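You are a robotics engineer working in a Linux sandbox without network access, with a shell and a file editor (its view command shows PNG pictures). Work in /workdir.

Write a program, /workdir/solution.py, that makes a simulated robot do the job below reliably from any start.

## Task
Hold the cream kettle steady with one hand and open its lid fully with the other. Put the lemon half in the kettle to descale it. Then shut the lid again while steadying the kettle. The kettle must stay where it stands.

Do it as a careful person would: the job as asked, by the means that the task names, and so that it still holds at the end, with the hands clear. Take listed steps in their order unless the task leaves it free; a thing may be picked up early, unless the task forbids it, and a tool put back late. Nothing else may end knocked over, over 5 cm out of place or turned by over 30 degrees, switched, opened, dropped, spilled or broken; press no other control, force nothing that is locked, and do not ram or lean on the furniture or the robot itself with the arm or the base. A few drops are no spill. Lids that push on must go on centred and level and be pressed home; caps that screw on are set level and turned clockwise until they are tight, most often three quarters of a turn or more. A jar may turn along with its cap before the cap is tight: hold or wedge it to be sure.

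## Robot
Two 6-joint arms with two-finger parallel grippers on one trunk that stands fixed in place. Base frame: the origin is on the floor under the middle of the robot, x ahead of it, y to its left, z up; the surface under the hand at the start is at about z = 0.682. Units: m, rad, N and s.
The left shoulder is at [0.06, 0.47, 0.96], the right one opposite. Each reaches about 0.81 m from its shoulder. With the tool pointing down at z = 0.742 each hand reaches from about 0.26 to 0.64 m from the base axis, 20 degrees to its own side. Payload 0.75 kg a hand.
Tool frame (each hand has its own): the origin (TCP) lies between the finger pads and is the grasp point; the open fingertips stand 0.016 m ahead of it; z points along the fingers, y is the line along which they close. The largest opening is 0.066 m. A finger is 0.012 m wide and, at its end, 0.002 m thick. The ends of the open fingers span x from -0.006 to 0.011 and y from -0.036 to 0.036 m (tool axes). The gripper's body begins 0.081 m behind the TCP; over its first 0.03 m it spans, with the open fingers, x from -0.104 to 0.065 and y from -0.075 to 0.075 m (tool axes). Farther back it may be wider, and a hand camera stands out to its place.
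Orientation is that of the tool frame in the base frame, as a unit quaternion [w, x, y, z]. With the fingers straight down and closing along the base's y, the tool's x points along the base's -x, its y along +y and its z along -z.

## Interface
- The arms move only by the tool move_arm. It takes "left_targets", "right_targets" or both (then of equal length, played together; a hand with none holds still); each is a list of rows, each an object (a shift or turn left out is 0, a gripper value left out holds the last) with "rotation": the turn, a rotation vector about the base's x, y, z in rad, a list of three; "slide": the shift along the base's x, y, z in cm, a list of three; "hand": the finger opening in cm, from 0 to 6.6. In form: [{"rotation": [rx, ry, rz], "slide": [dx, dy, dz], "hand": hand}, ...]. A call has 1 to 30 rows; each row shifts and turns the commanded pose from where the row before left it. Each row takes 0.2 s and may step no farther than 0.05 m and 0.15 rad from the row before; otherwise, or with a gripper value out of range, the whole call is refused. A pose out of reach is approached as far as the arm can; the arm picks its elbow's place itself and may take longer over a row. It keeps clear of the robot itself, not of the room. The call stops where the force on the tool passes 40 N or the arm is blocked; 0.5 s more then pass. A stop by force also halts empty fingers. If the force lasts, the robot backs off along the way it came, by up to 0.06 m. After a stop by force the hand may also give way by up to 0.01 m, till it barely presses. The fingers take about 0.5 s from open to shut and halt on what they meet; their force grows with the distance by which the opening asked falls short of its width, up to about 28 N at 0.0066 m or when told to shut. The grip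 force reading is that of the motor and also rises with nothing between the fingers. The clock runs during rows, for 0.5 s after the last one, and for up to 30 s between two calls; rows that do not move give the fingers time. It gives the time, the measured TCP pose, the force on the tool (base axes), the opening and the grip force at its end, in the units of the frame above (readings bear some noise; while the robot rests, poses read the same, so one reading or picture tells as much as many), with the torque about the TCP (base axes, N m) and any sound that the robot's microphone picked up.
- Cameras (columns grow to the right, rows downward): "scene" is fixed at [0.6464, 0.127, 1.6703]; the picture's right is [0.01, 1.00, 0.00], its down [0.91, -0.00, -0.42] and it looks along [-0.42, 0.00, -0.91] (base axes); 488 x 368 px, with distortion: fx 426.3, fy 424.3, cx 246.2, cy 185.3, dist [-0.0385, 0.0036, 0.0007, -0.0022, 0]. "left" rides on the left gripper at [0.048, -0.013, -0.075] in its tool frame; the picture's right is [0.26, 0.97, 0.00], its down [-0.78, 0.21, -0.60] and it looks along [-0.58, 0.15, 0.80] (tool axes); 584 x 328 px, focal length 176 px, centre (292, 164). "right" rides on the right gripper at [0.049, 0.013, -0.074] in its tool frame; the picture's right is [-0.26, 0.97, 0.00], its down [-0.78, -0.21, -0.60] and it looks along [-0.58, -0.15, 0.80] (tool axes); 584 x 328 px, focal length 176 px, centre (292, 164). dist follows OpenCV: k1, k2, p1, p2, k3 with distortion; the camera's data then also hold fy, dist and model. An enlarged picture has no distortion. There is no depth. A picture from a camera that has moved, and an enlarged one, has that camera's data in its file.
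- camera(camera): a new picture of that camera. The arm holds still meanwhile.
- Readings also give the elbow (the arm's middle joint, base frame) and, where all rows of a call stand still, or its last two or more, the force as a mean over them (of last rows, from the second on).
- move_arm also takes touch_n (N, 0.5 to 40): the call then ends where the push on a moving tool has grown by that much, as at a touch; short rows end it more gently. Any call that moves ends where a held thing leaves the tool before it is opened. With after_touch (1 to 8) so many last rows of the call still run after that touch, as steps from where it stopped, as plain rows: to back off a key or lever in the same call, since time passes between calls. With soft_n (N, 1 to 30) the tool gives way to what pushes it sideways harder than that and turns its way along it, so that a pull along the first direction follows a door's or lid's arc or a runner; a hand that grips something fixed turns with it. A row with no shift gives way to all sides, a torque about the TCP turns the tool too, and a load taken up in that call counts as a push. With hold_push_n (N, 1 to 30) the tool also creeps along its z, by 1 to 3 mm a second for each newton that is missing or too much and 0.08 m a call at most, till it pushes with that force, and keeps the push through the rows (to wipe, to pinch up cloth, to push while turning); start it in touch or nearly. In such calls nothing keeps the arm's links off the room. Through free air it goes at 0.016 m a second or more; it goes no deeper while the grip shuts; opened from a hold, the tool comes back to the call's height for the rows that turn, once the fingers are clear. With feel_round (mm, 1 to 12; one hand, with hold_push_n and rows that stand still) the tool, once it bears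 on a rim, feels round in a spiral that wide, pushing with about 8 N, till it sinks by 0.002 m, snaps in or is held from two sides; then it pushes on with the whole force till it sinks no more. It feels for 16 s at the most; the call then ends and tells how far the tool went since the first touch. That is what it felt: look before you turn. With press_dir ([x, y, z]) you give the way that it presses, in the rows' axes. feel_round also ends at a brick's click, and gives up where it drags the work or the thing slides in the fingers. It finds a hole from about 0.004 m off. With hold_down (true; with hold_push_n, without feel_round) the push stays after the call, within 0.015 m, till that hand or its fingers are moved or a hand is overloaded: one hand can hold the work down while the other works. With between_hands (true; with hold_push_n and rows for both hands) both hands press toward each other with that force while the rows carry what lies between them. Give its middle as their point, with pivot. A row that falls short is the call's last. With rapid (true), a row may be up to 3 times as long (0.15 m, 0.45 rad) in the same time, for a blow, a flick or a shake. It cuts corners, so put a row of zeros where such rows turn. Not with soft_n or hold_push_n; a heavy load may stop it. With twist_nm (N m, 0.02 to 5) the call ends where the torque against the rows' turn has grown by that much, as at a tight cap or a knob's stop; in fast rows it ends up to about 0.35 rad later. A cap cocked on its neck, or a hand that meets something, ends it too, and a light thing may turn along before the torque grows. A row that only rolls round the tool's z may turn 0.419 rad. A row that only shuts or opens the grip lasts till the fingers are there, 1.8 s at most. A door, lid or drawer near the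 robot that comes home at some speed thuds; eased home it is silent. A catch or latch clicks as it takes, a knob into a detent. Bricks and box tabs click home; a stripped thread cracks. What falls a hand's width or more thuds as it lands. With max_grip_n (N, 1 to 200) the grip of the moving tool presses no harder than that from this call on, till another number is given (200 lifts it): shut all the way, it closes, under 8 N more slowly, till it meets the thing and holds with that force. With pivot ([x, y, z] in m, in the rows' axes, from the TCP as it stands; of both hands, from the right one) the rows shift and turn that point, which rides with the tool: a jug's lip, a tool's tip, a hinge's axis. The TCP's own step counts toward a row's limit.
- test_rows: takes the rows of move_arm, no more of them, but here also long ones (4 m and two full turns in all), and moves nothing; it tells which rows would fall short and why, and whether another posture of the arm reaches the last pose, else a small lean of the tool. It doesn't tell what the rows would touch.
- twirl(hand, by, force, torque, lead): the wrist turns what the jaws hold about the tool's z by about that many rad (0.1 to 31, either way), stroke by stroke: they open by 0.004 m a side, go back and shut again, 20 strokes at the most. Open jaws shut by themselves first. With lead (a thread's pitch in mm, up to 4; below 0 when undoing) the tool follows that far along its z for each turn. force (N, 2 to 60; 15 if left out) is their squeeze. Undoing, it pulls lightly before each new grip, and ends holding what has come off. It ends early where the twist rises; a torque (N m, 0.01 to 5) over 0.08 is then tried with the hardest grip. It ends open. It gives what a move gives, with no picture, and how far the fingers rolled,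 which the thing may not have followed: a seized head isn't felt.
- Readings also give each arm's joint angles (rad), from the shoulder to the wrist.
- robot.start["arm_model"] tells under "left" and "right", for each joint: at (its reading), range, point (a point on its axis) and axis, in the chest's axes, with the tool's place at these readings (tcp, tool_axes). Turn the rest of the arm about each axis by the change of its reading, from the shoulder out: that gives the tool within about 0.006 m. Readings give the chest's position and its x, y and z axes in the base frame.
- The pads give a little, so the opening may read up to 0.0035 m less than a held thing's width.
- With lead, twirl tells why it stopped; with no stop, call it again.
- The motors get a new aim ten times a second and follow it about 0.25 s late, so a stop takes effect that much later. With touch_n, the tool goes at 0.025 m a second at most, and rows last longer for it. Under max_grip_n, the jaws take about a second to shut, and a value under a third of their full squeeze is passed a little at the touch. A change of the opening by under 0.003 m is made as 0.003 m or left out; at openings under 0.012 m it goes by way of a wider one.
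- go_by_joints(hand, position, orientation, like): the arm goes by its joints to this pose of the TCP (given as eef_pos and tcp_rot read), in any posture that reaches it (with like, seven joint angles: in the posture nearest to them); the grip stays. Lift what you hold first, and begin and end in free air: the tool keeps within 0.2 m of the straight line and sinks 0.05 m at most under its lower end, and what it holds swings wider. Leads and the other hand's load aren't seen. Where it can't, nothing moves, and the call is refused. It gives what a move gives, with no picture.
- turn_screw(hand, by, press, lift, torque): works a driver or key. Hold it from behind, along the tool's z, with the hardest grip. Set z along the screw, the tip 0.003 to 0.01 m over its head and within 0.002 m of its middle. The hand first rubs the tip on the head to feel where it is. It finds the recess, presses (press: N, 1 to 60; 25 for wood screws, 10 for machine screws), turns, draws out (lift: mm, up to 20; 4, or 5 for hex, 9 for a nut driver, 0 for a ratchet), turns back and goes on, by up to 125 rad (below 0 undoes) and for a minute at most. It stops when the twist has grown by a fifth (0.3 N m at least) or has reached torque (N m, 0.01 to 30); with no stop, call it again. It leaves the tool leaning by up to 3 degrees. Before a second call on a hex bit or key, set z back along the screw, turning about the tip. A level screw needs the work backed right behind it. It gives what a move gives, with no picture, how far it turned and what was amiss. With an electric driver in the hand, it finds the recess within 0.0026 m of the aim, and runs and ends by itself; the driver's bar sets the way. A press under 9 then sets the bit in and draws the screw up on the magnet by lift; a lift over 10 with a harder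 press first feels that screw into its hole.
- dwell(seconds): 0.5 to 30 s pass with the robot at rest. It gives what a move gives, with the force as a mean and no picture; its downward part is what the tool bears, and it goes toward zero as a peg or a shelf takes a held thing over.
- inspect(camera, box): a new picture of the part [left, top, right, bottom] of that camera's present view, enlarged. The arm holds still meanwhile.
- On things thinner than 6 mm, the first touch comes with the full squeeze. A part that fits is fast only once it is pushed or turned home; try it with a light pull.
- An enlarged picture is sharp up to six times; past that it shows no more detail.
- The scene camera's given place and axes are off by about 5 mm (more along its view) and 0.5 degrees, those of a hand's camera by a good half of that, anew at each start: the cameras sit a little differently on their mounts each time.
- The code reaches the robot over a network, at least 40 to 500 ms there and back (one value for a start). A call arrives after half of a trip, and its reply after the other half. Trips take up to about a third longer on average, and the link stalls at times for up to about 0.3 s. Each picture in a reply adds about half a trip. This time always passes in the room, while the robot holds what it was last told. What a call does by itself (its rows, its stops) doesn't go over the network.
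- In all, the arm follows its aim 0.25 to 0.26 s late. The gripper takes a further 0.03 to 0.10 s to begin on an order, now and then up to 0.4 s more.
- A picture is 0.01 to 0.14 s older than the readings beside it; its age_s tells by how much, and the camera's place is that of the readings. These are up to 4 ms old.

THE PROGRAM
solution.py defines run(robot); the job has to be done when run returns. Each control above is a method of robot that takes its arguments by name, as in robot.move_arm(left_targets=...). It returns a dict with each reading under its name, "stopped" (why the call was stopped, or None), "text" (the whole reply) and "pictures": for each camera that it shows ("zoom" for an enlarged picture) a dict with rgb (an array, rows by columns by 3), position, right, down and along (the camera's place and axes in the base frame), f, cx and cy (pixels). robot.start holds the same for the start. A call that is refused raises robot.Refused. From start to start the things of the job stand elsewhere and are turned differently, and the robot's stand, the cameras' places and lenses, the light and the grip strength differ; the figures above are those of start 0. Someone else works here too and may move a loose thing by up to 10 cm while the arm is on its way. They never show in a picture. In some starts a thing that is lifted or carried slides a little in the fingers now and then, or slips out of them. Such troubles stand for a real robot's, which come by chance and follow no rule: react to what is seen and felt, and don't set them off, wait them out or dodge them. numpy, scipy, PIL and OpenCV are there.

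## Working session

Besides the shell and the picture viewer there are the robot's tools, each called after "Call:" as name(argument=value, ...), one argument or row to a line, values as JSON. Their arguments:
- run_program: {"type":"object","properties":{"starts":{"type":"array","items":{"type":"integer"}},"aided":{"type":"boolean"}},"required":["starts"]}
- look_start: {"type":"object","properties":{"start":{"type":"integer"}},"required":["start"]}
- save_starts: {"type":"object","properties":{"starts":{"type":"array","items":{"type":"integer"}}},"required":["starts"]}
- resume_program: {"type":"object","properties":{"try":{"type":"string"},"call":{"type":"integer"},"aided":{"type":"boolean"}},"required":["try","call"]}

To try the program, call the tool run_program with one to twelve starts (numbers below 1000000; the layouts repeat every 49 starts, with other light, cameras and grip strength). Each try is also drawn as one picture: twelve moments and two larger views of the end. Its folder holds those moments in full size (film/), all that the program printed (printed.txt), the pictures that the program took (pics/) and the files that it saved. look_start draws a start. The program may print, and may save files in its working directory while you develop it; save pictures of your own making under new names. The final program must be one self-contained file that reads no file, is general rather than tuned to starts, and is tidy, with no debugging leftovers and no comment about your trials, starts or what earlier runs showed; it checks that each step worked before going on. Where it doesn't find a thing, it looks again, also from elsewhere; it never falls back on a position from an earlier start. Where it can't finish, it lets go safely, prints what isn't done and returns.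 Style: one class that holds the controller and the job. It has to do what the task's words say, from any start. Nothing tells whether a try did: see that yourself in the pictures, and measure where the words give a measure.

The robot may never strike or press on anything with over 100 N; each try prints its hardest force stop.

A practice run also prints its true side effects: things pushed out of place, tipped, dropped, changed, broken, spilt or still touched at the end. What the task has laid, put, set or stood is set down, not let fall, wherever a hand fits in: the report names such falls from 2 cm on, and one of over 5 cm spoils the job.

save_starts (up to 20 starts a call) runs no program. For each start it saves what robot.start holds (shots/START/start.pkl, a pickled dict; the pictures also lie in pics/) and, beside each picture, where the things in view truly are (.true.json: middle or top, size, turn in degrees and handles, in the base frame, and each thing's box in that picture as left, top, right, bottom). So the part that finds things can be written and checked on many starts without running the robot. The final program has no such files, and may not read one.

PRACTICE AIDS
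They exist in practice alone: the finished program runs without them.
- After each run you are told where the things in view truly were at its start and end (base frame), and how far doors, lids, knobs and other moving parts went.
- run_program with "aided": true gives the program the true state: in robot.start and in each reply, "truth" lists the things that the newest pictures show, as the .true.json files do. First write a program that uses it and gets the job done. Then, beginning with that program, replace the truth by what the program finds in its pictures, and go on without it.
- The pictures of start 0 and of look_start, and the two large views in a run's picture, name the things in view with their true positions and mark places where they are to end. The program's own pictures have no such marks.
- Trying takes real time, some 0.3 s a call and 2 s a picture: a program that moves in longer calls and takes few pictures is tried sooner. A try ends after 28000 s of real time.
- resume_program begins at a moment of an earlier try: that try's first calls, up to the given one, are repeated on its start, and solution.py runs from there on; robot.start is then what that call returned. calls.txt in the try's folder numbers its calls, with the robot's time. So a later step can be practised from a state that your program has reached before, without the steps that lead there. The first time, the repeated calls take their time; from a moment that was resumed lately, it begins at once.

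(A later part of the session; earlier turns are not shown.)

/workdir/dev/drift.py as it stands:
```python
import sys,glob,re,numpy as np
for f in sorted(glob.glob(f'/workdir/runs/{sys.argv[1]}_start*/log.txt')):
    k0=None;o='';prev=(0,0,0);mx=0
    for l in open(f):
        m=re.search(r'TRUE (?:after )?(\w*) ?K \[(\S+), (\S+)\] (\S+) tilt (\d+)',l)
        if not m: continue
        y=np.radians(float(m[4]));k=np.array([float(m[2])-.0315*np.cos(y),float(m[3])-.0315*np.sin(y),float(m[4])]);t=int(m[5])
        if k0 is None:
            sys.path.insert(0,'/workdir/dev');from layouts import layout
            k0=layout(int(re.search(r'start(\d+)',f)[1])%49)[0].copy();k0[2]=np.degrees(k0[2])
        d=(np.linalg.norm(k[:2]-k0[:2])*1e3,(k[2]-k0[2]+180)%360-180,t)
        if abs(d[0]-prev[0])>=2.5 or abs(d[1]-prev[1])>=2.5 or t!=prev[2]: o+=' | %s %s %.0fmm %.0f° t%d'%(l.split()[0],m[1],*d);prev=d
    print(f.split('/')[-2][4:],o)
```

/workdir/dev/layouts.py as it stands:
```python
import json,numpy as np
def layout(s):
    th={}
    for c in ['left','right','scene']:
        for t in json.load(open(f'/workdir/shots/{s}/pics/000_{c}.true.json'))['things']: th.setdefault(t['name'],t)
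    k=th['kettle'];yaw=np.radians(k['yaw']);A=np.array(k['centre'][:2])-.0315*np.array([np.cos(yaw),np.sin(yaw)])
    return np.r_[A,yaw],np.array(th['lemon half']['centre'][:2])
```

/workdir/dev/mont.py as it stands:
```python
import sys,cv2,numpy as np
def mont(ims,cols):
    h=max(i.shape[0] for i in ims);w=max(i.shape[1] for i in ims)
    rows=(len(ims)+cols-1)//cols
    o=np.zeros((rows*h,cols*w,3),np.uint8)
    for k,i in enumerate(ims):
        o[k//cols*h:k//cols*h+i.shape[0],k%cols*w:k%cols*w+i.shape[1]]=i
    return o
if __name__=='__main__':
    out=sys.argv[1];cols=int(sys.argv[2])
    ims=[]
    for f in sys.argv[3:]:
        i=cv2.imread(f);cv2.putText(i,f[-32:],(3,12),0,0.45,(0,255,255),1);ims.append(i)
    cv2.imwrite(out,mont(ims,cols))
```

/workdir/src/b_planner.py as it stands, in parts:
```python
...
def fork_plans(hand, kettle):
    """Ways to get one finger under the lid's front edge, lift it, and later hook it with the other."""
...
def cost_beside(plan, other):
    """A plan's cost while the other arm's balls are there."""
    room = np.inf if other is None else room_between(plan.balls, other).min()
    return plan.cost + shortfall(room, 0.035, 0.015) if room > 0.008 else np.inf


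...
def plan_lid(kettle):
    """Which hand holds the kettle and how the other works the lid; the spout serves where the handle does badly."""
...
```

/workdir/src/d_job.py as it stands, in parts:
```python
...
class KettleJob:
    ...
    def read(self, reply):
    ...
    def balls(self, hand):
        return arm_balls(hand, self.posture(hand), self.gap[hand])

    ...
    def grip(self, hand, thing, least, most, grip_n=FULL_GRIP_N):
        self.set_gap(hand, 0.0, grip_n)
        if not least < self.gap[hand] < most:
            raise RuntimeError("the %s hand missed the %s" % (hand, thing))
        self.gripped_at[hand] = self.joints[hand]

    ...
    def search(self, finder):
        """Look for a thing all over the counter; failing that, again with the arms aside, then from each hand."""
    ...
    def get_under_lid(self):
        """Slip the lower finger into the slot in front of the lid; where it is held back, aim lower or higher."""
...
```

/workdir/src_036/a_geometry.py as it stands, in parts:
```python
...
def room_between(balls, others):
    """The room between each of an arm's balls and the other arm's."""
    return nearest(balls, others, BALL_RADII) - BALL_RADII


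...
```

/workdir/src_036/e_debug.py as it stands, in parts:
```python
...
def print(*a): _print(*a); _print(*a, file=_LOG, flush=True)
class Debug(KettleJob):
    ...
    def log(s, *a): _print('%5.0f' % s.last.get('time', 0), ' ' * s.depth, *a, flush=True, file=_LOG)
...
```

Call:
run_program(
  starts=[107,128,121,143,100,123,133,101,114,130,136,141],
  aided=true,
)

```text
start 107: the program ran to its end; ended at 385 s after 290 calls; force stops 0; side effects: none; picture: runs/037_start107/film.png
truly, at the start (base frame, m): kettle middle [0.555, 0.128, 0.78], turned -77.0 degrees; kettle lid middle [0.549, 0.156, 0.881], turned to -0.0 degrees (shut 0.0, open 82.0); lemon half middle [0.445, -0.123, 0.695], turned -40.0 degrees; lid middle [0.52, 0.315, 0.777], turned -81.0 degrees; lid middle [0.63, 0.36, 0.777], turned -75.0 degrees; apricot jam jar middle [0.52, 0.315, 0.731], turned -81.0 degrees; strawberry jam jar middle [0.63, 0.36, 0.731], turned -75.0 degrees; toaster browning dial middle [0.573, 0.54, 0.751], turned to 90.0 degrees (shut 0.0, open 180.0); slice of bread middle [0.449, 0.51, 0.694]; toaster lever middle [0.67, 0.551, 0.808], slid to -0.0 (shut 0.0, open 0.06); kettle switch middle [0.467, 0.083, 0.704], turned to -0.0 degrees (shut 0.0, open 14.0); bread tray middle [0.45, 0.58, 0.704], turned -90.0 degrees
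truly, at the end (base frame, m): kettle middle [0.556, 0.129, 0.78], turned -77.0 degrees; kettle lid middle [0.55, 0.156, 0.881], turned to -0.0 degrees (shut 0.0, open 82.0); lid middle [0.52, 0.315, 0.777], turned -81.0 degrees; slice of bread middle [0.449, 0.51, 0.694]
truly, parts that move: kettle lid turns from 0 (shut) to 82 (open) degrees: -0 at the start, -0 to 82 on the way, -0 at the end; toaster browning dial turns from 0 (shut) to 180 (open) degrees: 90 at the start, 90 to 90 on the way, 90 at the end; toaster lever slides from 0 (shut) to 60 (open) mm: -0 at the start, -0 to -0 on the way, -0 at the end; kettle switch turns from 0 (shut) to 14 (open) degrees: -0 at the start, -0 to -0 on the way, 0 at the end; match box lid turns from 0 (shut) to 88 (open) degrees: -0 at the start, -0 to -0 on the way, -0 at the end
Setback with the lemon: the right hand lost its hold
Setback with the lemon: the right hand lost its hold
Setback with the lemon: the right hand lost its hold
Done.
real 1133 s, robot 385 s

start 128: the program ran to its end; ended at 228 s after 175 calls; force stops 0; side effects: none; picture: runs/037_start128/film.png
truly, at the start (base frame, m): kettle middle [0.35, 0.117, 0.78], turned 97.0 degrees; kettle lid middle [0.353, 0.089, 0.881], turned to -0.0 degrees (shut 0.0, open 82.0); lemon half middle [0.341, -0.104, 0.695], turned -149.0 degrees; lid middle [0.52, 0.315, 0.777], turned -81.0 degrees; kettle switch middle [0.443, 0.153, 0.704], turned to -0.0 degrees (shut 0.0, open 14.0); apricot jam jar middle [0.52, 0.315, 0.731], turned -81.0 degrees
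truly, at the end (base frame, m): kettle middle [0.351, 0.117, 0.78], turned 97.0 degrees; kettle lid middle [0.354, 0.089, 0.881], turned to -0.0 degrees (shut 0.0, open 82.0); lid middle [0.52, 0.315, 0.777], turned -81.0 degrees; slice of bread middle [0.449, 0.51, 0.694]
truly, parts that move: kettle lid turns from 0 (shut) to 82 (open) degrees: -0 at the start, -0 to 82 on the way, -0 at the end; kettle switch turns from 0 (shut) to 14 (open) degrees: -0 at the start, -0 to -0 on the way, 0 at the end; toaster browning dial turns from 0 (shut) to 180 (open) degrees: 90 at the start, 90 to 90 on the way, 90 at the end; toaster lever slides from 0 (shut) to 60 (open) mm: -0 at the start, -0 to -0 on the way, -0 at the end
Done.
real 885 s, robot 228 s

start 121: the program ran to its end; ended at 320 s after 185 calls; force stops 1, the hardest at 40 N; side effects: none; picture: runs/037_start121/film.png
truly, at the start (base frame, m): kettle middle [0.36, 0.164, 0.78], turned 75.0 degrees; kettle lid middle [0.352, 0.137, 0.881], turned to -0.0 degrees (shut 0.0, open 82.0); lemon half middle [0.463, -0.109, 0.695], turned 99.0 degrees; lid middle [0.52, 0.365, 0.777], turned -81.0 degrees; kettle switch middle [0.46, 0.162, 0.704], turned to -0.0 degrees (shut 0.0, open 14.0); apricot jam jar middle [0.52, 0.365, 0.731], turned -81.0 degrees
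truly, at the end (base frame, m): kettle middle [0.36, 0.165, 0.78], turned 74.0 degrees; kettle lid middle [0.352, 0.138, 0.881], turned to -0.0 degrees (shut 0.0, open 82.0); lemon half middle [0.35, 0.128, 0.709], turned -155.0 degrees; apricot jam jar middle [0.52, 0.365, 0.731], turned -81.0 degrees
truly, parts that move: kettle lid turns from 0 (shut) to 82 (open) degrees: -0 at the start, -0 to 82 on the way, -0 at the end; kettle switch turns from 0 (shut) to 14 (open) degrees: -0 at the start, -0 to -0 on the way, 0 at the end; toaster browning dial turns from 0 (shut) to 180 (open) degrees: 90 at the start, 90 to 90 on the way, 90 at the end; toaster lever slides from 0 (shut) to 60 (open) mm: -0 at the start, -0 to -0 on the way, -0 at the end
Done.
real 1177 s, robot 320 s

start 143: the program ran to its end; ended at 280 s after 177 calls; force stops 0; side effects: none; picture: runs/037_start143/film.png
truly, at the start (base frame, m): kettle middle [0.461, 0.065, 0.78], turned 22.0 degrees; kettle lid middle [0.435, 0.055, 0.881], turned to -0.0 degrees (shut 0.0, open 82.0); lemon half middle [0.384, -0.177, 0.695], turned 106.0 degrees; lid middle [0.52, 0.315, 0.777], turned -81.0 degrees; kettle switch middle [0.519, -0.016, 0.704], turned to -0.0 degrees (shut 0.0, open 14.0)
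truly, at the end (base frame, m): kettle middle [0.46, 0.064, 0.78], turned 22.0 degrees; kettle lid middle [0.434, 0.055, 0.881], turned to -0.0 degrees (shut 0.0, open 82.0); lid middle [0.52, 0.315, 0.777], turned -81.0 degrees; slice of bread middle [0.449, 0.51, 0.694]; bread tray middle [0.45, 0.58, 0.704], turned -90.0 degrees
truly, parts that move: kettle lid turns from 0 (shut) to 82 (open) degrees: -0 at the start, -0 to 82 on the way, -0 at the end; kettle switch turns from 0 (shut) to 14 (open) degrees: -0 at the start, -0 to -0 on the way, 0 at the end; toaster lever slides from 0 (shut) to 60 (open) mm: -0 at the start, -0 to -0 on the way, -0 at the end; toaster browning dial turns from 0 (shut) to 180 (open) degrees: 90 at the start, 90 to 90 on the way, 90 at the end
Done.
real 1110 s, robot 280 s

start 100: the program ran to its end; ended at 292 s after 215 calls; force stops 0; side effects: none; picture: runs/037_start100/film.png
truly, at the start (base frame, m): kettle middle [0.574, 0.085, 0.78], turned -18.0 degrees; kettle lid middle [0.547, 0.094, 0.881], turned to -0.0 degrees (shut 0.0, open 82.0); lemon half middle [0.385, -0.252, 0.695], turned 158.0 degrees; lid middle [0.52, 0.265, 0.777], turned -81.0 degrees; apricot jam jar middle [0.52, 0.265, 0.731], turned -81.0 degrees
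truly, at the end (base frame, m): kettle middle [0.574, 0.085, 0.78], turned -19.0 degrees; kettle lid middle [0.547, 0.094, 0.881], turned to -0.0 degrees (shut 0.0, open 82.0); lid middle [0.52, 0.265, 0.777], turned -81.0 degrees; slice of bread middle [0.449, 0.46, 0.694]; bread tray middle [0.45, 0.53, 0.704], turned -90.0 degrees; toaster browning dial middle [0.573, 0.49, 0.751], turned to 90.0 degrees (shut 0.0, open 180.0)
truly, parts that move: kettle lid turns from 0 (shut) to 82 (open) degrees: -0 at the start, -0 to 82 on the way, -0 at the end; toaster browning dial turns from 0 (shut) to 180 (open) degrees: 90 at the start, 90 to 90 on the way, 90 at the end; kettle switch turns from 0 (shut) to 14 (open) degrees: -0 at the start, -0 to -0 on the way, 0 at the end; match box lid turns from 0 (shut) to 88 (open) degrees: -0 at the start, -0 to -0 on the way, -0 at the end; toaster lever slides from 0 (shut) to 60 (open) mm: -0 at the start, -0 to -0 on the way, -0 at the end
Done.
real 1022 s, robot 292 s

start 123: the program ran to its end; ended at 309 s after 215 calls; force stops 0; side effects: none; picture: runs/037_start123/film.png
truly, at the start (base frame, m): kettle middle [0.511, 0.131, 0.78], turned -13.0 degrees; kettle lid middle [0.484, 0.138, 0.881], turned to -0.0 degrees (shut 0.0, open 82.0); lemon half middle [0.308, -0.088, 0.695], turned -141.0 degrees; kettle switch middle [0.513, 0.032, 0.704], turned to -0.0 degrees (shut 0.0, open 14.0); lid middle [0.52, 0.315, 0.777], turned -81.0 degrees
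truly, at the end (base frame, m): kettle middle [0.511, 0.132, 0.78], turned -13.0 degrees; kettle lid middle [0.484, 0.139, 0.881], turned to -0.0 degrees (shut 0.0, open 82.0); lid middle [0.52, 0.315, 0.777], turned -81.0 degrees; slice of bread middle [0.449, 0.51, 0.694]; bread tray middle [0.45, 0.58, 0.704], turned -90.0 degrees; toaster browning dial middle [0.573, 0.54, 0.751], turned to 90.0 degrees (shut 0.0, open 180.0)
truly, parts that move: kettle lid turns from 0 (shut) to 82 (open) degrees: -0 at the start, -0 to 82 on the way, -0 at the end; kettle switch turns from 0 (shut) to 14 (open) degrees: -0 at the start, -0 to -0 on the way, 0 at the end; toaster browning dial turns from 0 (shut) to 180 (open) degrees: 90 at the start, 90 to 90 on the way, 90 at the end; toaster lever slides from 0 (shut) to 60 (open) mm: -0 at the start, -0 to -0 on the way, -0 at the end; match box lid turns from 0 (shut) to 88 (open) degrees: -0 at the start, -0 to -0 on the way, -0 at the end
Done.
real 1027 s, robot 309 s

start 133: the program ran to its end; ended at 428 s after 239 calls; force stops 0; side effects: none; picture: runs/037_start133/film.png
truly, at the start (base frame, m): kettle middle [0.576, 0.109, 0.78], turned -4.0 degrees; kettle lid middle [0.548, 0.111, 0.881], turned to -0.0 degrees (shut 0.0, open 82.0); lemon half middle [0.401, -0.022, 0.695], turned -48.0 degrees; lid middle [0.52, 0.315, 0.777], turned -81.0 degrees; apricot jam jar middle [0.52, 0.315, 0.731], turned -81.0 degrees; lid middle [0.63, 0.36, 0.777], turned -75.0 degrees
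truly, at the end (base frame, m): kettle middle [0.584, 0.106, 0.78], turned -4.0 degrees; kettle lid middle [0.556, 0.108, 0.881], turned to -0.0 degrees (shut 0.0, open 82.0); lid middle [0.52, 0.315, 0.777], turned -81.0 degrees; slice of bread middle [0.449, 0.51, 0.694]; toaster browning dial middle [0.573, 0.54, 0.751], turned to 90.0 degrees (shut 0.0, open 180.0)
truly, parts that move: kettle lid turns from 0 (shut) to 82 (open) degrees: -0 at the start, -0 to 82 on the way, -0 at the end; toaster browning dial turns from 0 (shut) to 180 (open) degrees: 90 at the start, 90 to 90 on the way, 90 at the end; igniter button slides from 0 (shut) to 4 (open) mm: -0 at the start, -0 to -0 on the way, -0 at the end; match box lid turns from 0 (shut) to 88 (open) degrees: -0 at the start, -0 to -0 on the way, -0 at the end; kettle switch turns from 0 (shut) to 14 (open) degrees: -0 at the start, -0 to -0 on the way, 0 at the end; toaster lever slides from 0 (shut) to 60 (open) mm: -0 at the start, -0 to -0 on the way, -0 at the end
Done.
real 1297 s, robot 428 s

start 101: the program ran to its end; ended at 267 s after 197 calls; force stops 0; side effects: none; picture: runs/037_start101/film.png
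truly, at the start (base frame, m): kettle middle [0.537, 0.105, 0.78], turned 16.0 degrees; kettle lid middle [0.51, 0.097, 0.881], turned to -0.0 degrees (shut 0.0, open 82.0); lemon half middle [0.299, -0.18, 0.695], turned 54.0 degrees; lid middle [0.52, 0.315, 0.777], turned -81.0 degrees; apricot jam jar middle [0.52, 0.315, 0.731], turned -81.0 degrees; lid middle [0.63, 0.36, 0.777], turned -76.0 degrees
truly, at the end (base frame, m): kettle middle [0.537, 0.104, 0.78], turned 15.0 degrees; kettle lid middle [0.51, 0.098, 0.881], turned to -0.0 degrees (shut 0.0, open 82.0); lid middle [0.52, 0.315, 0.777], turned -81.0 degrees; slice of bread middle [0.449, 0.51, 0.694]; bread tray middle [0.45, 0.58, 0.704], turned -90.0 degrees; toaster browning dial middle [0.573, 0.54, 0.751], turned to 90.0 degrees (shut 0.0, open 180.0)
truly, parts that move: kettle lid turns from 0 (shut) to 82 (open) degrees: -0 at the start, -0 to 82 on the way, -0 at the end; toaster browning dial turns from 0 (shut) to 180 (open) degrees: 90 at the start, 90 to 90 on the way, 90 at the end; toaster lever slides from 0 (shut) to 60 (open) mm: -0 at the start, -0 to -0 on the way, -0 at the end; kettle switch turns from 0 (shut) to 14 (open) degrees: -0 at the start, -0 to -0 on the way, 0 at the end; match box lid turns from 0 (shut) to 88 (open) degrees: -0 at the start, -0 to -0 on the way, -0 at the end
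Done.
real 996 s, robot 267 s

start 114: the program ran to its end; ended at 256 s after 190 calls; force stops 0; side effects: none; picture: runs/037_start114/film.png
truly, at the start (base frame, m): kettle middle [0.529, 0.102, 0.78], turned 80.0 degrees; kettle lid middle [0.524, 0.074, 0.881], turned to -0.0 degrees (shut 0.0, open 82.0); lemon half middle [0.326, -0.051, 0.695], turned 68.0 degrees; lid middle [0.52, 0.365, 0.777], turned -81.0 degrees; apricot jam jar middle [0.52, 0.365, 0.731], turned -81.0 degrees
truly, at the end (base frame, m): kettle middle [0.529, 0.101, 0.78], turned 80.0 degrees; kettle lid middle [0.523, 0.073, 0.881], turned to -0.0 degrees (shut 0.0, open 82.0); lemon half middle [0.543, 0.075, 0.709], turned -148.0 degrees; lid middle [0.52, 0.365, 0.777], turned -81.0 degrees; apricot jam jar middle [0.52, 0.365, 0.731], turned -81.0 degrees
truly, parts that move: kettle lid turns from 0 (shut) to 82 (open) degrees: -0 at the start, -0 to 82 on the way, -0 at the end; toaster browning dial turns from 0 (shut) to 180 (open) degrees: 90 at the start, 90 to 90 on the way, 90 at the end; toaster lever slides from 0 (shut) to 60 (open) mm: -0 at the start, -0 to -0 on the way, -0 at the end; kettle switch turns from 0 (shut) to 14 (open) degrees: -0 at the start, -0 to -0 on the way, 0 at the end; igniter button slides from 0 (shut) to 4 (open) mm: -0 at the start, -0 to -0 on the way, -0 at the end
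Done.
real 1051 s, robot 256 s

start 130: the program ran to its end; ended at 334 s after 203 calls; force stops 0; side effects: none; picture: runs/037_start130/film.png
truly, at the start (base frame, m): kettle middle [0.47, 0.117, 0.78], turned 15.0 degrees; kettle lid middle [0.443, 0.11, 0.881], turned to -0.0 degrees (shut 0.0, open 82.0); lemon half middle [0.29, -0.032, 0.695], turned -178.0 degrees; lid middle [0.52, 0.365, 0.777], turned -81.0 degrees; apricot jam jar middle [0.52, 0.365, 0.731], turned -81.0 degrees; kettle switch middle [0.518, 0.03, 0.704], turned to -0.0 degrees (shut 0.0, open 14.0)
truly, at the end (base frame, m): kettle middle [0.47, 0.117, 0.78], turned 15.0 degrees; kettle lid middle [0.443, 0.11, 0.881], turned to -0.0 degrees (shut 0.0, open 82.0); lid middle [0.52, 0.365, 0.777], turned -81.0 degrees; apricot jam jar middle [0.52, 0.365, 0.731], turned -81.0 degrees; slice of bread middle [0.449, 0.56, 0.694]
truly, parts that move: kettle lid turns from 0 (shut) to 82 (open) degrees: -0 at the start, -0 to 82 on the way, -0 at the end; kettle switch turns from 0 (shut) to 14 (open) degrees: -0 at the start, -0 to -0 on the way, 0 at the end; toaster browning dial turns from 0 (shut) to 180 (open) degrees: 90 at the start, 90 to 90 on the way, 90 at the end; toaster lever slides from 0 (shut) to 60 (open) mm: -0 at the start, -0 to -0 on the way, -0 at the end; left ring knob turns from 0 (shut) to 160 (open) degrees: 0 at the start, 0 to 0 on the way, 0 at the end
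Done.
real 1219 s, robot 333 s

start 136: the program ran to its end; ended at 284 s after 214 calls; force stops 0; side effects: none; picture: runs/037_start136/film.png
truly, at the start (base frame, m): kettle middle [0.472, 0.138, 0.78], turned 101.0 degrees; kettle lid middle [0.477, 0.11, 0.881], turned to -0.0 degrees (shut 0.0, open 82.0); lemon half middle [0.56, -0.095, 0.695], turned -147.0 degrees; lid middle [0.57, 0.315, 0.777], turned -81.0 degrees
truly, at the end (base frame, m): kettle middle [0.474, 0.138, 0.78], turned 100.0 degrees; kettle lid middle [0.478, 0.111, 0.881], turned to -0.0 degrees (shut 0.0, open 82.0); lid middle [0.57, 0.315, 0.777], turned -81.0 degrees
truly, parts that move: kettle lid turns from 0 (shut) to 82 (open) degrees: -0 at the start, -0 to 82 on the way, -0 at the end; kettle switch turns from 0 (shut) to 14 (open) degrees: -0 at the start, -0 to -0 on the way, 0 at the end; toaster browning dial turns from 0 (shut) to 180 (open) degrees: 90 at the start, 90 to 90 on the way, 90 at the end; toaster lever slides from 0 (shut) to 60 (open) mm: -0 at the start, -0 to -0 on the way, -0 at the end
Setback with the lemon: the right hand lost its hold
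Done.
real 1104 s, robot 284 s

start 141: the program ran to its end; ended at 252 s after 183 calls; force stops 0; side effects: none; picture: runs/037_start141/film.png
truly, at the start (base frame, m): kettle middle [0.492, 0.109, 0.78], turned 98.0 degrees; kettle lid middle [0.495, 0.081, 0.881], turned to -0.0 degrees (shut 0.0, open 82.0); lemon half middle [0.436, -0.136, 0.695], turned -109.0 degrees; lid middle [0.52, 0.315, 0.777], turned -81.0 degrees; apricot jam jar middle [0.52, 0.315, 0.731], turned -81.0 degrees; kettle switch middle [0.584, 0.146, 0.704], turned to -0.0 degrees (shut 0.0, open 14.0)
truly, at the end (base frame, m): kettle middle [0.491, 0.109, 0.78], turned 97.0 degrees; kettle lid middle [0.494, 0.081, 0.881], turned to -0.0 degrees (shut 0.0, open 82.0); lid middle [0.52, 0.315, 0.777], turned -81.0 degrees; slice of bread middle [0.449, 0.51, 0.694]
truly, parts that move: kettle lid turns from 0 (shut) to 82 (open) degrees: -0 at the start, -0 to 82 on the way, -0 at the end; kettle switch turns from 0 (shut) to 14 (open) degrees: -0 at the start, -0 to -0 on the way, 0 at the end; toaster browning dial turns from 0 (shut) to 180 (open) degrees: 90 at the start, 90 to 90 on the way, 90 at the end; toaster lever slides from 0 (shut) to 60 (open) mm: -0 at the start, -0 to -0 on the way, -0 at the end; igniter button slides from 0 (shut) to 4 (open) mm: -0 at the start, -0 to -0 on the way, -0 at the end
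Done.
real 955 s, robot 252 s
```

```bash
cd /workdir; python dev/drift.py 037; grep -n "TRUE\|plan\|>\|!!" runs/037_start133/log.txt | cut -c1-200 | head -120
```

```text
start100 
start101 
start107 
start114  | 78  0mm 0° t1 | 84 lift_with_finger 1mm 0° t0
start121 
start123 
start128 
start130 
start133  | 95  4mm 0° t0 | 102  7mm 0° t0
start136 
start141  | 45 free_catch 1mm 0° t1 | 66  1mm 0° t0
start143 
8:   10  > open_lid
9:   10   > hold_kettle
10:   10    plan right 1.1 {'azimuth': 252.0}
11:   19    gap r 0.048 -> 0.0479 0.0
18:   44    gap r 0.0 -> 0.0209 6.5
20:   46   TRUE after hold_kettle K [0.576, 0.109] -4.0 tilt 0 lid -0.0 L [0.401, -0.022, 0.695] tilt 0
21:   46   > grip_knob
23:   48    gap l 0.048 -> 0.0479 0.1
28:   60    gap l 0.0 -> 0.0228 25.8
29:   60   TRUE after grip_knob K [0.576, 0.109] -4.0 tilt 0 lid -0.0 L [0.401, -0.022, 0.695] tilt 0
30:   60   > free_catch
36:   69   TRUE after free_catch K [0.577, 0.109] -5.0 tilt 0 lid 21.4 L [0.401, -0.022, 0.695] tilt 0
38:   71   TRUE  K [0.577, 0.109] -5.0 tilt 0 lid 6.8 L [0.401, -0.022, 0.695] tilt 0
39:   75   gap l 0.044 -> 0.0437 0.1
41:   78   > get_under_lid
42:   78    plan left 7.3 {'pitch': 46.0, 'skew': -50.0, 'last_pitch': 15.0, 'veer': -15.0, 'roll': -60.0, 'lever': 0.055, 'gap': 0.042, 'flip': -1.0}
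43:   79    gap l 0.066 -> 0.0657 0.1
51:   95    TRUE  K [0.579, 0.107] -4.0 tilt 0 lid 2.7 L [0.401, -0.022, 0.695] tilt 0
56:  102    TRUE  K [0.582, 0.106] -4.0 tilt 0 lid 2.8 L [0.401, -0.022, 0.695] tilt 0
61:  109    TRUE  K [0.582, 0.106] -4.0 tilt 0 lid 3.6 L [0.401, -0.022, 0.695] tilt 0
62:  109   TRUE after get_under_lid K [0.582, 0.106] -4.0 tilt 0 lid 3.6 L [0.401, -0.022, 0.695] tilt 0
63:  109   > lift_with_finger
65:  112    TRUE  K [0.583, 0.106] -4.0 tilt 0 lid 3.0 L [0.401, -0.022, 0.695] tilt 0
67:  115    TRUE  K [0.583, 0.105] -4.0 tilt 0 lid 8.7 L [0.401, -0.022, 0.695] tilt 0
69:  117    TRUE  K [0.584, 0.105] -4.0 tilt 0 lid 21.7 L [0.401, -0.022, 0.695] tilt 0
71:  120    TRUE  K [0.584, 0.105] -4.0 tilt 0 lid 32.2 L [0.401, -0.022, 0.695] tilt 0
73:  122    TRUE  K [0.584, 0.105] -4.0 tilt 0 lid 42.5 L [0.401, -0.022, 0.695] tilt 0
75:  125    TRUE  K [0.584, 0.105] -4.0 tilt 0 lid 60.2 L [0.401, -0.022, 0.695] tilt 0
77:  128    TRUE  K [0.584, 0.105] -4.0 tilt 0 lid 78.4 L [0.401, -0.022, 0.695] tilt 0
79:  133   TRUE after lift_with_finger K [0.584, 0.105] -4.0 tilt 0 lid 81.9 L [0.401, -0.022, 0.695] tilt 0
81:  140  TRUE after open_lid K [0.584, 0.105] -4.0 tilt 0 lid 81.8 L [0.401, -0.022, 0.695] tilt 0
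83:  146  gap r 0.044 -> 0.0445 0.1
88:  160  > pick_lemon
89:  160   plan right 8.5 {'place': 26.0, 'azimuth': 270.0, 'flip': 1.0, 'elevation': 44.0, 'dip': 0.0, 'roll': -180.0, 'x': 0.376, 'y': 0.012}
90:  172   gap r 0.066 -> 0.0654 0.0
95:  182  TRUE after pick_lemon K [0.584, 0.105] -4.0 tilt 0 lid 81.8 L [0.37, -0.072, 0.695] tilt 0
100:  195  > pick_lemon
101:  195   plan right 8.6 {'place': 15.0, 'azimuth': 270.0, 'flip': 1.0, 'elevation': 44.0, 'dip': 0.0, 'roll': -180.0, 'x': 0.348, 'y': -0.016}
109:  222   TRUE  K [0.584, 0.105] -4.0 tilt 0 lid 81.8 L [0.37, -0.072, 0.695] tilt 0
110:  227   gap r 0.0 -> 0.0471 8.5
111:  227  TRUE after pick_lemon K [0.584, 0.105] -4.0 tilt 0 lid 81.8 L [0.371, -0.072, 0.695] tilt 0
112:  227  > shift_lemon
114:  240   TRUE  K [0.584, 0.105] -4.0 tilt 0 lid 81.8 L [0.356, -0.033, 0.713] tilt 91
115:  243   gap r 0.066 -> 0.0657 0.0
116:  243  TRUE after shift_lemon K [0.584, 0.105] -4.0 tilt 0 lid 81.8 L [0.353, -0.066, 0.696] tilt 153
121:  255  > pick_lemon
122:  255   plan left 1.4 {'azimuth': 120.0, 'elevation': 65.0, 'flip': 1.0}
130:  276   TRUE  K [0.584, 0.105] -4.0 tilt 0 lid 81.8 L [0.353, -0.063, 0.695] tilt 167
131:  280   gap l 0.0 -> 0.0464 9.0
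132:  280  TRUE after pick_lemon K [0.584, 0.105] -4.0 tilt 0 lid 81.8 L [0.354, -0.062, 0.695] tilt 166
133:  280  > drop_lemon
135:  283   plan left 0.6 {'azimuth': 150.0, 'elevation': 57.0, 'flip': 1.0, 'height': 0.0, 'ahead': 0.008, 'shy': 0.003, 'roll': 0.0}
142:  301   TRUE  K [0.584, 0.105] -4.0 tilt 0 lid 81.8 L [0.535, 0.118, 0.861] tilt 174
144:  303   gap l 0.06 -> 0.0597 0.1
146:  307  TRUE after drop_lemon K [0.583, 0.105] -4.0 tilt 0 lid 81.8 L [0.536, 0.119, 0.709] tilt 179
149:  314  > shut_lid
150:  314   > hold_kettle
151:  314    plan right 1.1 {'azimuth': 252.0}
152:  316    gap r 0.048 -> 0.0479 0.0
159:  340    gap r 0.0 -> 0.0217 7.6
161:  342   TRUE after hold_kettle K [0.583, 0.106] -4.0 tilt 0 lid 81.9 L [0.536, 0.119, 0.709] tilt 180
163:  342   > lower_with_fingers
165:  346    gap l 0.066 -> 0.0661 0.0
170:  361    gap l 0.042 -> 0.0422 0.9
172:  366    TRUE  K [0.583, 0.106] -4.0 tilt 0 lid 45.2
173:  368    gap l 0.066 -> 0.0661 0.0
175:  372    TRUE  K [0.583, 0.106] -4.0 tilt 0 lid 10.3
177:  375    TRUE  K [0.583, 0.106] -4.0 tilt 0 lid 2.9
180:  379   TRUE after lower_with_fingers K [0.583, 0.106] -4.0 tilt 0 lid 2.9
181:  379   > grip_knob
183:  382    gap l 0.048 -> 0.0479 0.0
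188:  394    gap l 0.0 -> 0.0228 25.9
189:  394   TRUE after grip_knob K [0.584, 0.106] -4.0 tilt 0 lid 2.9
190:  394   > press_home
192:  399    !!  ['heard: click'] {'left': 13, 'right': 13}
194:  399   TRUE after press_home K [0.583, 0.106] -4.0 tilt 0 lid -0.0
195:  402   gap l 0.044 -> 0.0441 0.2
198:  406  TRUE after shut_lid K [0.584, 0.106] -4.0 tilt 0 lid -0.0
199:  415  gap r 0.044 -> 0.0433 0.1
```

```bash
cd /workdir; sed -n '41,80p' runs/037_start133/log.txt | cut -c1-220; for r in runs/0{31,35,36,37}_*; do n=$(sed -n '/> get_under_lid/,/after get_under_lid/p' $r/log.txt | grep -c "follow "); [ $n -gt 0 ] && echo "$r $n $(grep -A1 '> get_under_lid' $r/log.txt | tail -1 | cut -c1-60)"; done
```

```text
   78   > get_under_lid
   78    plan left 7.3 {'pitch': 46.0, 'skew': -50.0, 'last_pitch': 15.0, 'veer': -15.0, 'roll': -60.0, 'lever': 0.055, 'gap': 0.042, 'flip': -1.0}
   79    gap l 0.066 -> 0.0657 0.1
   84    see 14 left 0.52 n156 s6 ok lw0.37 K [0.541 0.113 6.206] lid 1.3 L [0. 0. 0. 0. 0.] [ 3.  3. -4. -3. 33. 10.]
   88    move l err [ 0.6  0.7 -0.7] calls 1 F14 strain 1.1
   88    see 15 left 0.51 n112 s1 ok lw0.41 K [0.541 0.113 6.207] lid 1.0 L [0. 0. 0. 0. 0.] [ 4.  3. -5. -3. 31. 10.]
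   90    move l err [-0.  -0.5 -0.9] calls 1 F14 strain 1.2
   90    see 16 left 0.54 n96 s0 ok lw0.46 K [0.541 0.113 6.208] lid 1.1 L [0. 0. 0. 0. 0.] [ 4.  2. -4. -1. 29. 10.]
   92    move l err [ 0.9 -0.  -0.3] calls 1 F15 strain 1.5
   95    follow l err [-0.8  0.4  9.3] F33 strain [ 0.7 -0.1 -8.7]
   95    TRUE  K [0.579, 0.107] -4.0 tilt 0 lid 2.7 L [0.401, -0.022, 0.695] tilt 0
   97    move l err [ 1.   0.7 -1.4] calls 1 F18 strain 1.5
   97    see 17 left 0.51 n97 s6 ok lw0.41 K [0.541 0.113 6.207] lid 1.3 L [0. 0. 0. 0. 0.] [ 4. -2.  3.  2. 30.  9.]
  100    move l err [ 0.5  0.4 -0.2] calls 1 F15 strain 0.7
  102    follow l err [-1.5 -0.1  7.7] F34 strain [ 1.2  0.2 -6.8]
  102    TRUE  K [0.582, 0.106] -4.0 tilt 0 lid 2.8 L [0.401, -0.022, 0.695] tilt 0
  104    move l err [-0.3 -1.  -0.7] calls 1 F18 strain 0.4
  104    see 18 left 0.49 n94 s5 ok lw0.39 K [0.541 0.113 6.207] lid 1.3 L [0. 0. 0. 0. 0.] [ 7. -2.  8.  3. 32. 10.]
  107    move l err [ 0.2 -0.3 -0.3] calls 1 F14 strain 0.8
  109    follow l err [ 1.2 -1.4 11.3] F27 strain [-0.   0.3 -8.7]
  109    TRUE  K [0.582, 0.106] -4.0 tilt 0 lid 3.6 L [0.401, -0.022, 0.695] tilt 0
  109   TRUE after get_under_lid K [0.582, 0.106] -4.0 tilt 0 lid 3.6 L [0.401, -0.022, 0.695] tilt 0
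  109   > lift_with_finger
  112    follow l err [-5.8 -4.1  4.4] F33 strain [ 4.1  2.9 -4. ]
  112    TRUE  K [0.583, 0.106] -4.0 tilt 0 lid 3.0 L [0.401, -0.022, 0.695] tilt 0
  115    follow l err [-6.6 -5.5 -5.8] F12 strain [6.1 5.  6.1]
  115    TRUE  K [0.583, 0.105] -4.0 tilt 0 lid 8.7 L [0.401, -0.022, 0.695] tilt 0
  117    follow l err [-0.7 -0.4 -1.2] F9 strain [0.8 0.3 1.2]
  117    TRUE  K [0.584, 0.105] -4.0 tilt 0 lid 21.7 L [0.401, -0.022, 0.695] tilt 0
  120    follow l err [-0.2 -0.1 -1.2] F15 strain [0.5 0.1 1.2]
  120    TRUE  K [0.584, 0.105] -4.0 tilt 0 lid 32.2 L [0.401, -0.022, 0.695] tilt 0
  122    follow l err [-0.6 -0.1  0. ] F16 strain [ 0.6  0.1 -0.1]
  122    TRUE  K [0.584, 0.105] -4.0 tilt 0 lid 42.5 L [0.401, -0.022, 0.695] tilt 0
  125    follow l err [-0.2 -0.3 -0.1] F17 strain [-0.2  0.1 -0.5]
  125    TRUE  K [0.584, 0.105] -4.0 tilt 0 lid 60.2 L [0.401, -0.022, 0.695] tilt 0
  128    follow l err [0.3 0.2 2.9] F20 strain [-0.3 -0.2 -2.9]
  128    TRUE  K [0.584, 0.105] -4.0 tilt 0 lid 78.4 L [0.401, -0.022, 0.695] tilt 0
  133    move l err [-0.6  1.  -0.5] calls 1 F20 strain 0.0
  133   TRUE after lift_with_finger K [0.584, 0.105] -4.0 tilt 0 lid 81.9 L [0.401, -0.022, 0.695] tilt 0
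  140   see 19 scene 0.49 n305 s13 ok lw0.31 K [0.545 0.112 6.214] lid 82.2 L [0. 0. 0. 0. 0.] 
runs/031_start13 1    62    plan right 4.0 {'pitch': 38.0, 'skew': 12.0, 'last_
runs/031_start17 1    58    plan left 1.8 {'pitch': 38.0, 'skew': 12.0, 'last_p
runs/031_start30 1    43    plan right 4.3 {'pitch': 38.0, 'skew': -12.0, 'last
runs/031_start31 1    50    plan left 1.8 {'pitch': 38.0, 'skew': -12.0, 'last_
runs/031_start33 1    52    plan left 3.0 {'pitch': 38.0, 'skew': -12.0, 'last_
runs/031_start39 1    48    plan right 5.9 {'pitch': 38.0, 'skew': 24.0, 'last_
runs/031_start9 1    52    plan left 2.0 {'pitch': 38.0, 'skew': 12.0, 'last_p
runs/035_start41 1    56    plan right 2.8 {'pitch': 38.0, 'skew': -12.0, 'last
runs/035_start45 1    49    plan right 4.8 {'pitch': 46.0, 'skew': 12.0, 'last_
runs/035_start47 1    52    plan left 2.7 {'pitch': 38.0, 'skew': -24.0, 'last_
runs/036_start53 1    55    plan left 3.2 {'pitch': 38.0, 'skew': 24.0, 'last_p
runs/036_start54 1    56    plan right 4.5 {'pitch': 38.0, 'skew': -0.0, 'last_
runs/036_start58 1    62    plan left 3.5 {'pitch': 46.0, 'skew': 12.0, 'last_p
runs/036_start66 1    52    plan left 3.6 {'pitch': 38.0, 'skew': 12.0, 'last_p
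runs/036_start76 1    52    plan left 3.2 {'pitch': 38.0, 'skew': 24.0, 'last_p
runs/036_start77 1    54    plan left 2.9 {'pitch': 38.0, 'skew': -24.0, 'last_
runs/036_start79 1    49    plan right 4.9 {'pitch': 46.0, 'skew': -12.0, 'last
runs/036_start80 1    51    plan left 3.6 {'pitch': 38.0, 'skew': -12.0, 'last_
runs/036_start82 1    62    plan left 3.6 {'pitch': 38.0, 'skew': -0.0, 'last_p
runs/036_start95 1    51    plan right 3.9 {'pitch': 38.0, 'skew': 0.0, 'last_p
runs/036_start96 1    53    plan left 2.9 {'pitch': 38.0, 'skew': -24.0, 'last_
runs/037_start100 1    58    plan left 5.8 {'pitch': 46.0, 'skew': -34.0, 'last_
runs/037_start101 1    54    plan right 13.8 {'pitch': 38.0, 'skew': 42.0, 'last
runs/037_start107 1    52    plan left 3.1 {'pitch': 38.0, 'skew': 12.0, 'last_p
runs/037_start114 1    48    plan right 11.7 {'pitch': 38.0, 'skew': -34.0, 'las
runs/037_start121 1    62    plan right 7.1 {'pitch': 38.0, 'skew': -34.0, 'last
runs/037_start123 1    62    plan left 6.4 {'pitch': 46.0, 'skew': -42.0, 'last_
runs/037_start128 1    47    plan right 4.5 {'pitch': 38.0, 'skew': -12.0, 'last
runs/037_start130 1    58    plan right 7.3 {'pitch': 38.0, 'skew': 0.0, 'last_p
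runs/037_start133 3    78    plan left 7.3 {'pitch': 46.0, 'skew': -50.0, 'last_
runs/037_start136 1    45    plan right 7.1 {'pitch': 38.0, 'skew': -12.0, 'last
runs/037_start141 1    53    plan right 7.2 {'pitch': 38.0, 'skew': -12.0, 'last
runs/037_start143 1    64    plan right 4.8 {'pitch': 38.0, 'skew': 0.0, 'last_p
```

View /workdir/runs/037_start133/film.png

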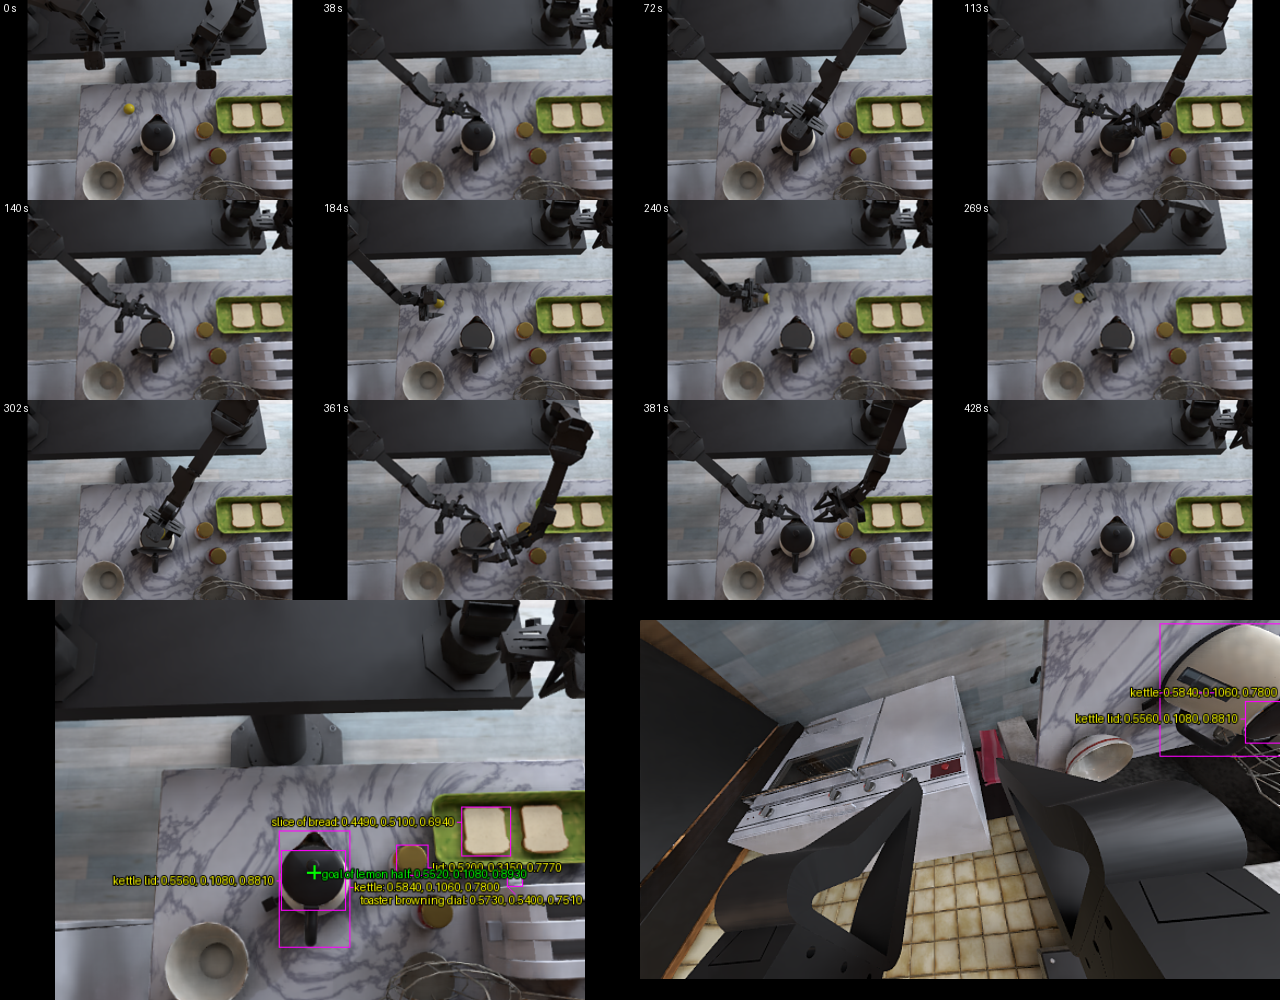

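```bash
cd /workdir; python - <<'E'
import glob,re
rows=[]
for r in sorted(glob.glob('runs/0*_start*')):
    n=int(r[5:8])
    if n<23: continue
    try: t=open(r+'/log.txt').read()
    except: continue
    m=re.search(r'> get_under_lid\n(.*?)after get_under_lid(.*?)\n.*?> lift_with_finger\n(.*?)\n',t,re.S)
    if not m: continue
    b=m.group(1); p=re.search(r"plan (\w+) .*'pitch': ([-\d.]+), 'skew': ([-\d.]+)",b)
    f=re.findall(r'follow \w err (\[.*?\]) F(\d+)',b)
    rows.append((abs(float(p.group(3))),float(p.group(2)),r[5:],p.group(1)[0],' '.join(a+'F'+c for a,c in f),re.search(r'err (\[.*?\])',m.group(3)).group(1)))
for x in sorted(rows):
    if x[0]>=24: print(*x)
import numpy as np
print(len(rows))
E
```

```text
24.0 38.0 024_start32 r [-0.4  1.7  5.5]F19 [-2.9  3.  -0. ]
24.0 38.0 024_start43 r [-1.3 -2.   6. ]F21 [-3.9 -3.2  1.7]
24.0 38.0 028_start11 r [-2.2  2.2  5.2]F18 [-3.2  3.6  1.3]
24.0 38.0 031_start39 r [-1.4  3.4  6.4]F22 [-4.6  3.8  2.7]
24.0 38.0 035_start47 l [0.7 1.  5.3]F21 [-0.4 -0.2  1.4]
24.0 38.0 036_start53 l [1.5 1.3 6.3]F18 [0.4 1.7 2.9]
24.0 38.0 036_start76 l [0.8 1.1 5.7]F21 [0.1 1.7 1.4]
24.0 38.0 036_start77 l [1.4 0.4 5.8]F17 [-0.1 -0.4  2.7]
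24.0 38.0 036_start96 l [2.1 0.1 7.5]F22 [ 0.9 -0.3  3.6]
24.0 46.0 024_start16 r [0.9 0.4 4.4]F28 [-2.  -1.2 -0.4]
24.0 46.0 024_start3 r [ 0.6 -0.3  3.5]F23 [-2.1  1.8  0.3]
34.0 38.0 024_start20 r [-3.   2.2  5.6]F24 [-5.2  3.8  2. ]
34.0 38.0 037_start114 r [-0.8 -1.8  8.1]F22 [-2.4 -3.   4.7]
34.0 38.0 037_start121 r [-0.1 -2.2  8.3]F23 [-0.7 -3.   3.7]
34.0 46.0 027_start2 l [ 0.1 -0.4  3.6]F20 [-1.1 -1.2 -0.9]
34.0 46.0 028_start2 l [ 0.9 -0.1  5.3]F17 [-0.5 -2.   1.9]
34.0 46.0 037_start100 l [ 0.6 -1.1  5.7]F20 [-1.5 -2.5  1.4]
42.0 38.0 024_start25 r [-6.3  3.5 10.6]F26 [-3.7  2.2  3.4]F22 [-2.7  2.3  3.2]
42.0 38.0 037_start101 r [0.1 2.4 7.2]F21 [-2.   3.9  4.1]
42.0 46.0 028_start25 l [ 1.8 -0.7  8.8]F19 [-0.1 -1.5  5.1]
42.0 46.0 037_start123 l [ 0.7 -2.7  9. ]F21 [ 0.2 -3.   4.9]
50.0 46.0 037_start133 l [-0.8  0.4  9.3]F33 [-1.5 -0.1  7.7]F34 [ 1.2 -1.4 11.3]F27 [-5.8 -4.1  4.4]
64
```

```bash
cd /workdir/dev; cat > combos.py <<'E'
from off import *
import collections
_rank=rank
def rank(*a,**k):
    if 'skew' in a[1]: k['keep']=3000
    return _rank(*a,**k)
for s in map(int,sys.argv[1:]):
    k,l=layout(s);P=plan_lid(k);f=P.fork
    best={}
    for p in fork_plans(f.hand,k):
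        key=(round(np.degrees(p.grip['pitch'])),abs(round(np.degrees(p.grip['skew']))))
        if key in best and p.cost>best[key][0]: continue
        c=cost_beside(p,P.hold.balls[-1])
        if c<best.get(key,(np.inf,))[0]: best[key]=(c,room_between(p.balls,P.hold.balls[-1]).min())
    print(s,'yaw %.0f'%np.degrees(k[2]),k[:2],'spout' if P.by_spout else 'handle','%.1f'%P.cost,' '.join('%d/%d:%.1f(%.0f)'%(*key,c,r*1e3) for key,(c,r) in sorted(best.items(),key=lambda x:x[1][0])[:9]))
E
OMP_NUM_THREADS=1 timeout 550 python combos.py 35 25 2 3 16 20 23
```

```text
35 yaw -4 [0.545 0.111] spout 15.8 46/50:10.2(9) 46/42:10.2(9) 54/12:13.4(10) 54/42:14.0(11) 54/34:14.2(11) 54/50:14.7(11)
25 yaw -13 [0.48  0.138] spout 14.5 46/42:9.4(9) 46/34:9.6(8) 46/50:10.2(9) 54/34:13.2(11) 54/42:13.6(11) 54/12:14.1(10) 54/50:14.7(11)
2 yaw -18 [0.544 0.095] spout 14.4 46/34:9.1(8) 46/42:10.3(9) 46/24:11.0(8) 46/50:11.3(8) 54/12:12.9(10) 54/34:13.0(10) 54/24:13.1(10)
3 yaw 16 [0.507 0.096] handle 23.3 38/50:12.9(35) 38/42:13.3(35) 46/34:13.5(35) 38/24:13.8(35) 46/24:13.9(35) 46/50:14.7(35) 46/42:15.0(34) 54/34:17.5(35) 54/50:20.2(35)
16 yaw 80 [0.524 0.071] handle 19.9 38/42:11.8(48) 46/34:13.3(56) 46/24:13.3(43) 46/42:13.6(68) 38/50:14.2(70) 38/0:14.4(68) 46/50:16.4(72) 38/12:17.7(61) 54/34:17.9(42)
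20 yaw -5 [0.442 0.145] handle 18.3 38/34:8.2(34) 38/42:9.3(35) 46/34:11.7(34) 46/42:12.1(35) 38/24:14.6(34) 54/34:18.2(34) 54/42:19.0(35) 46/24:26.2(34)
23 yaw 75 [0.352 0.134] handle 12.8 38/34:7.3(64) 38/24:7.4(68) 38/0:8.1(73) 38/42:8.5(68) 46/12:8.8(71) 46/24:8.8(68) 46/34:9.7(64) 46/0:10.4(73) 46/42:11.3(68)
```

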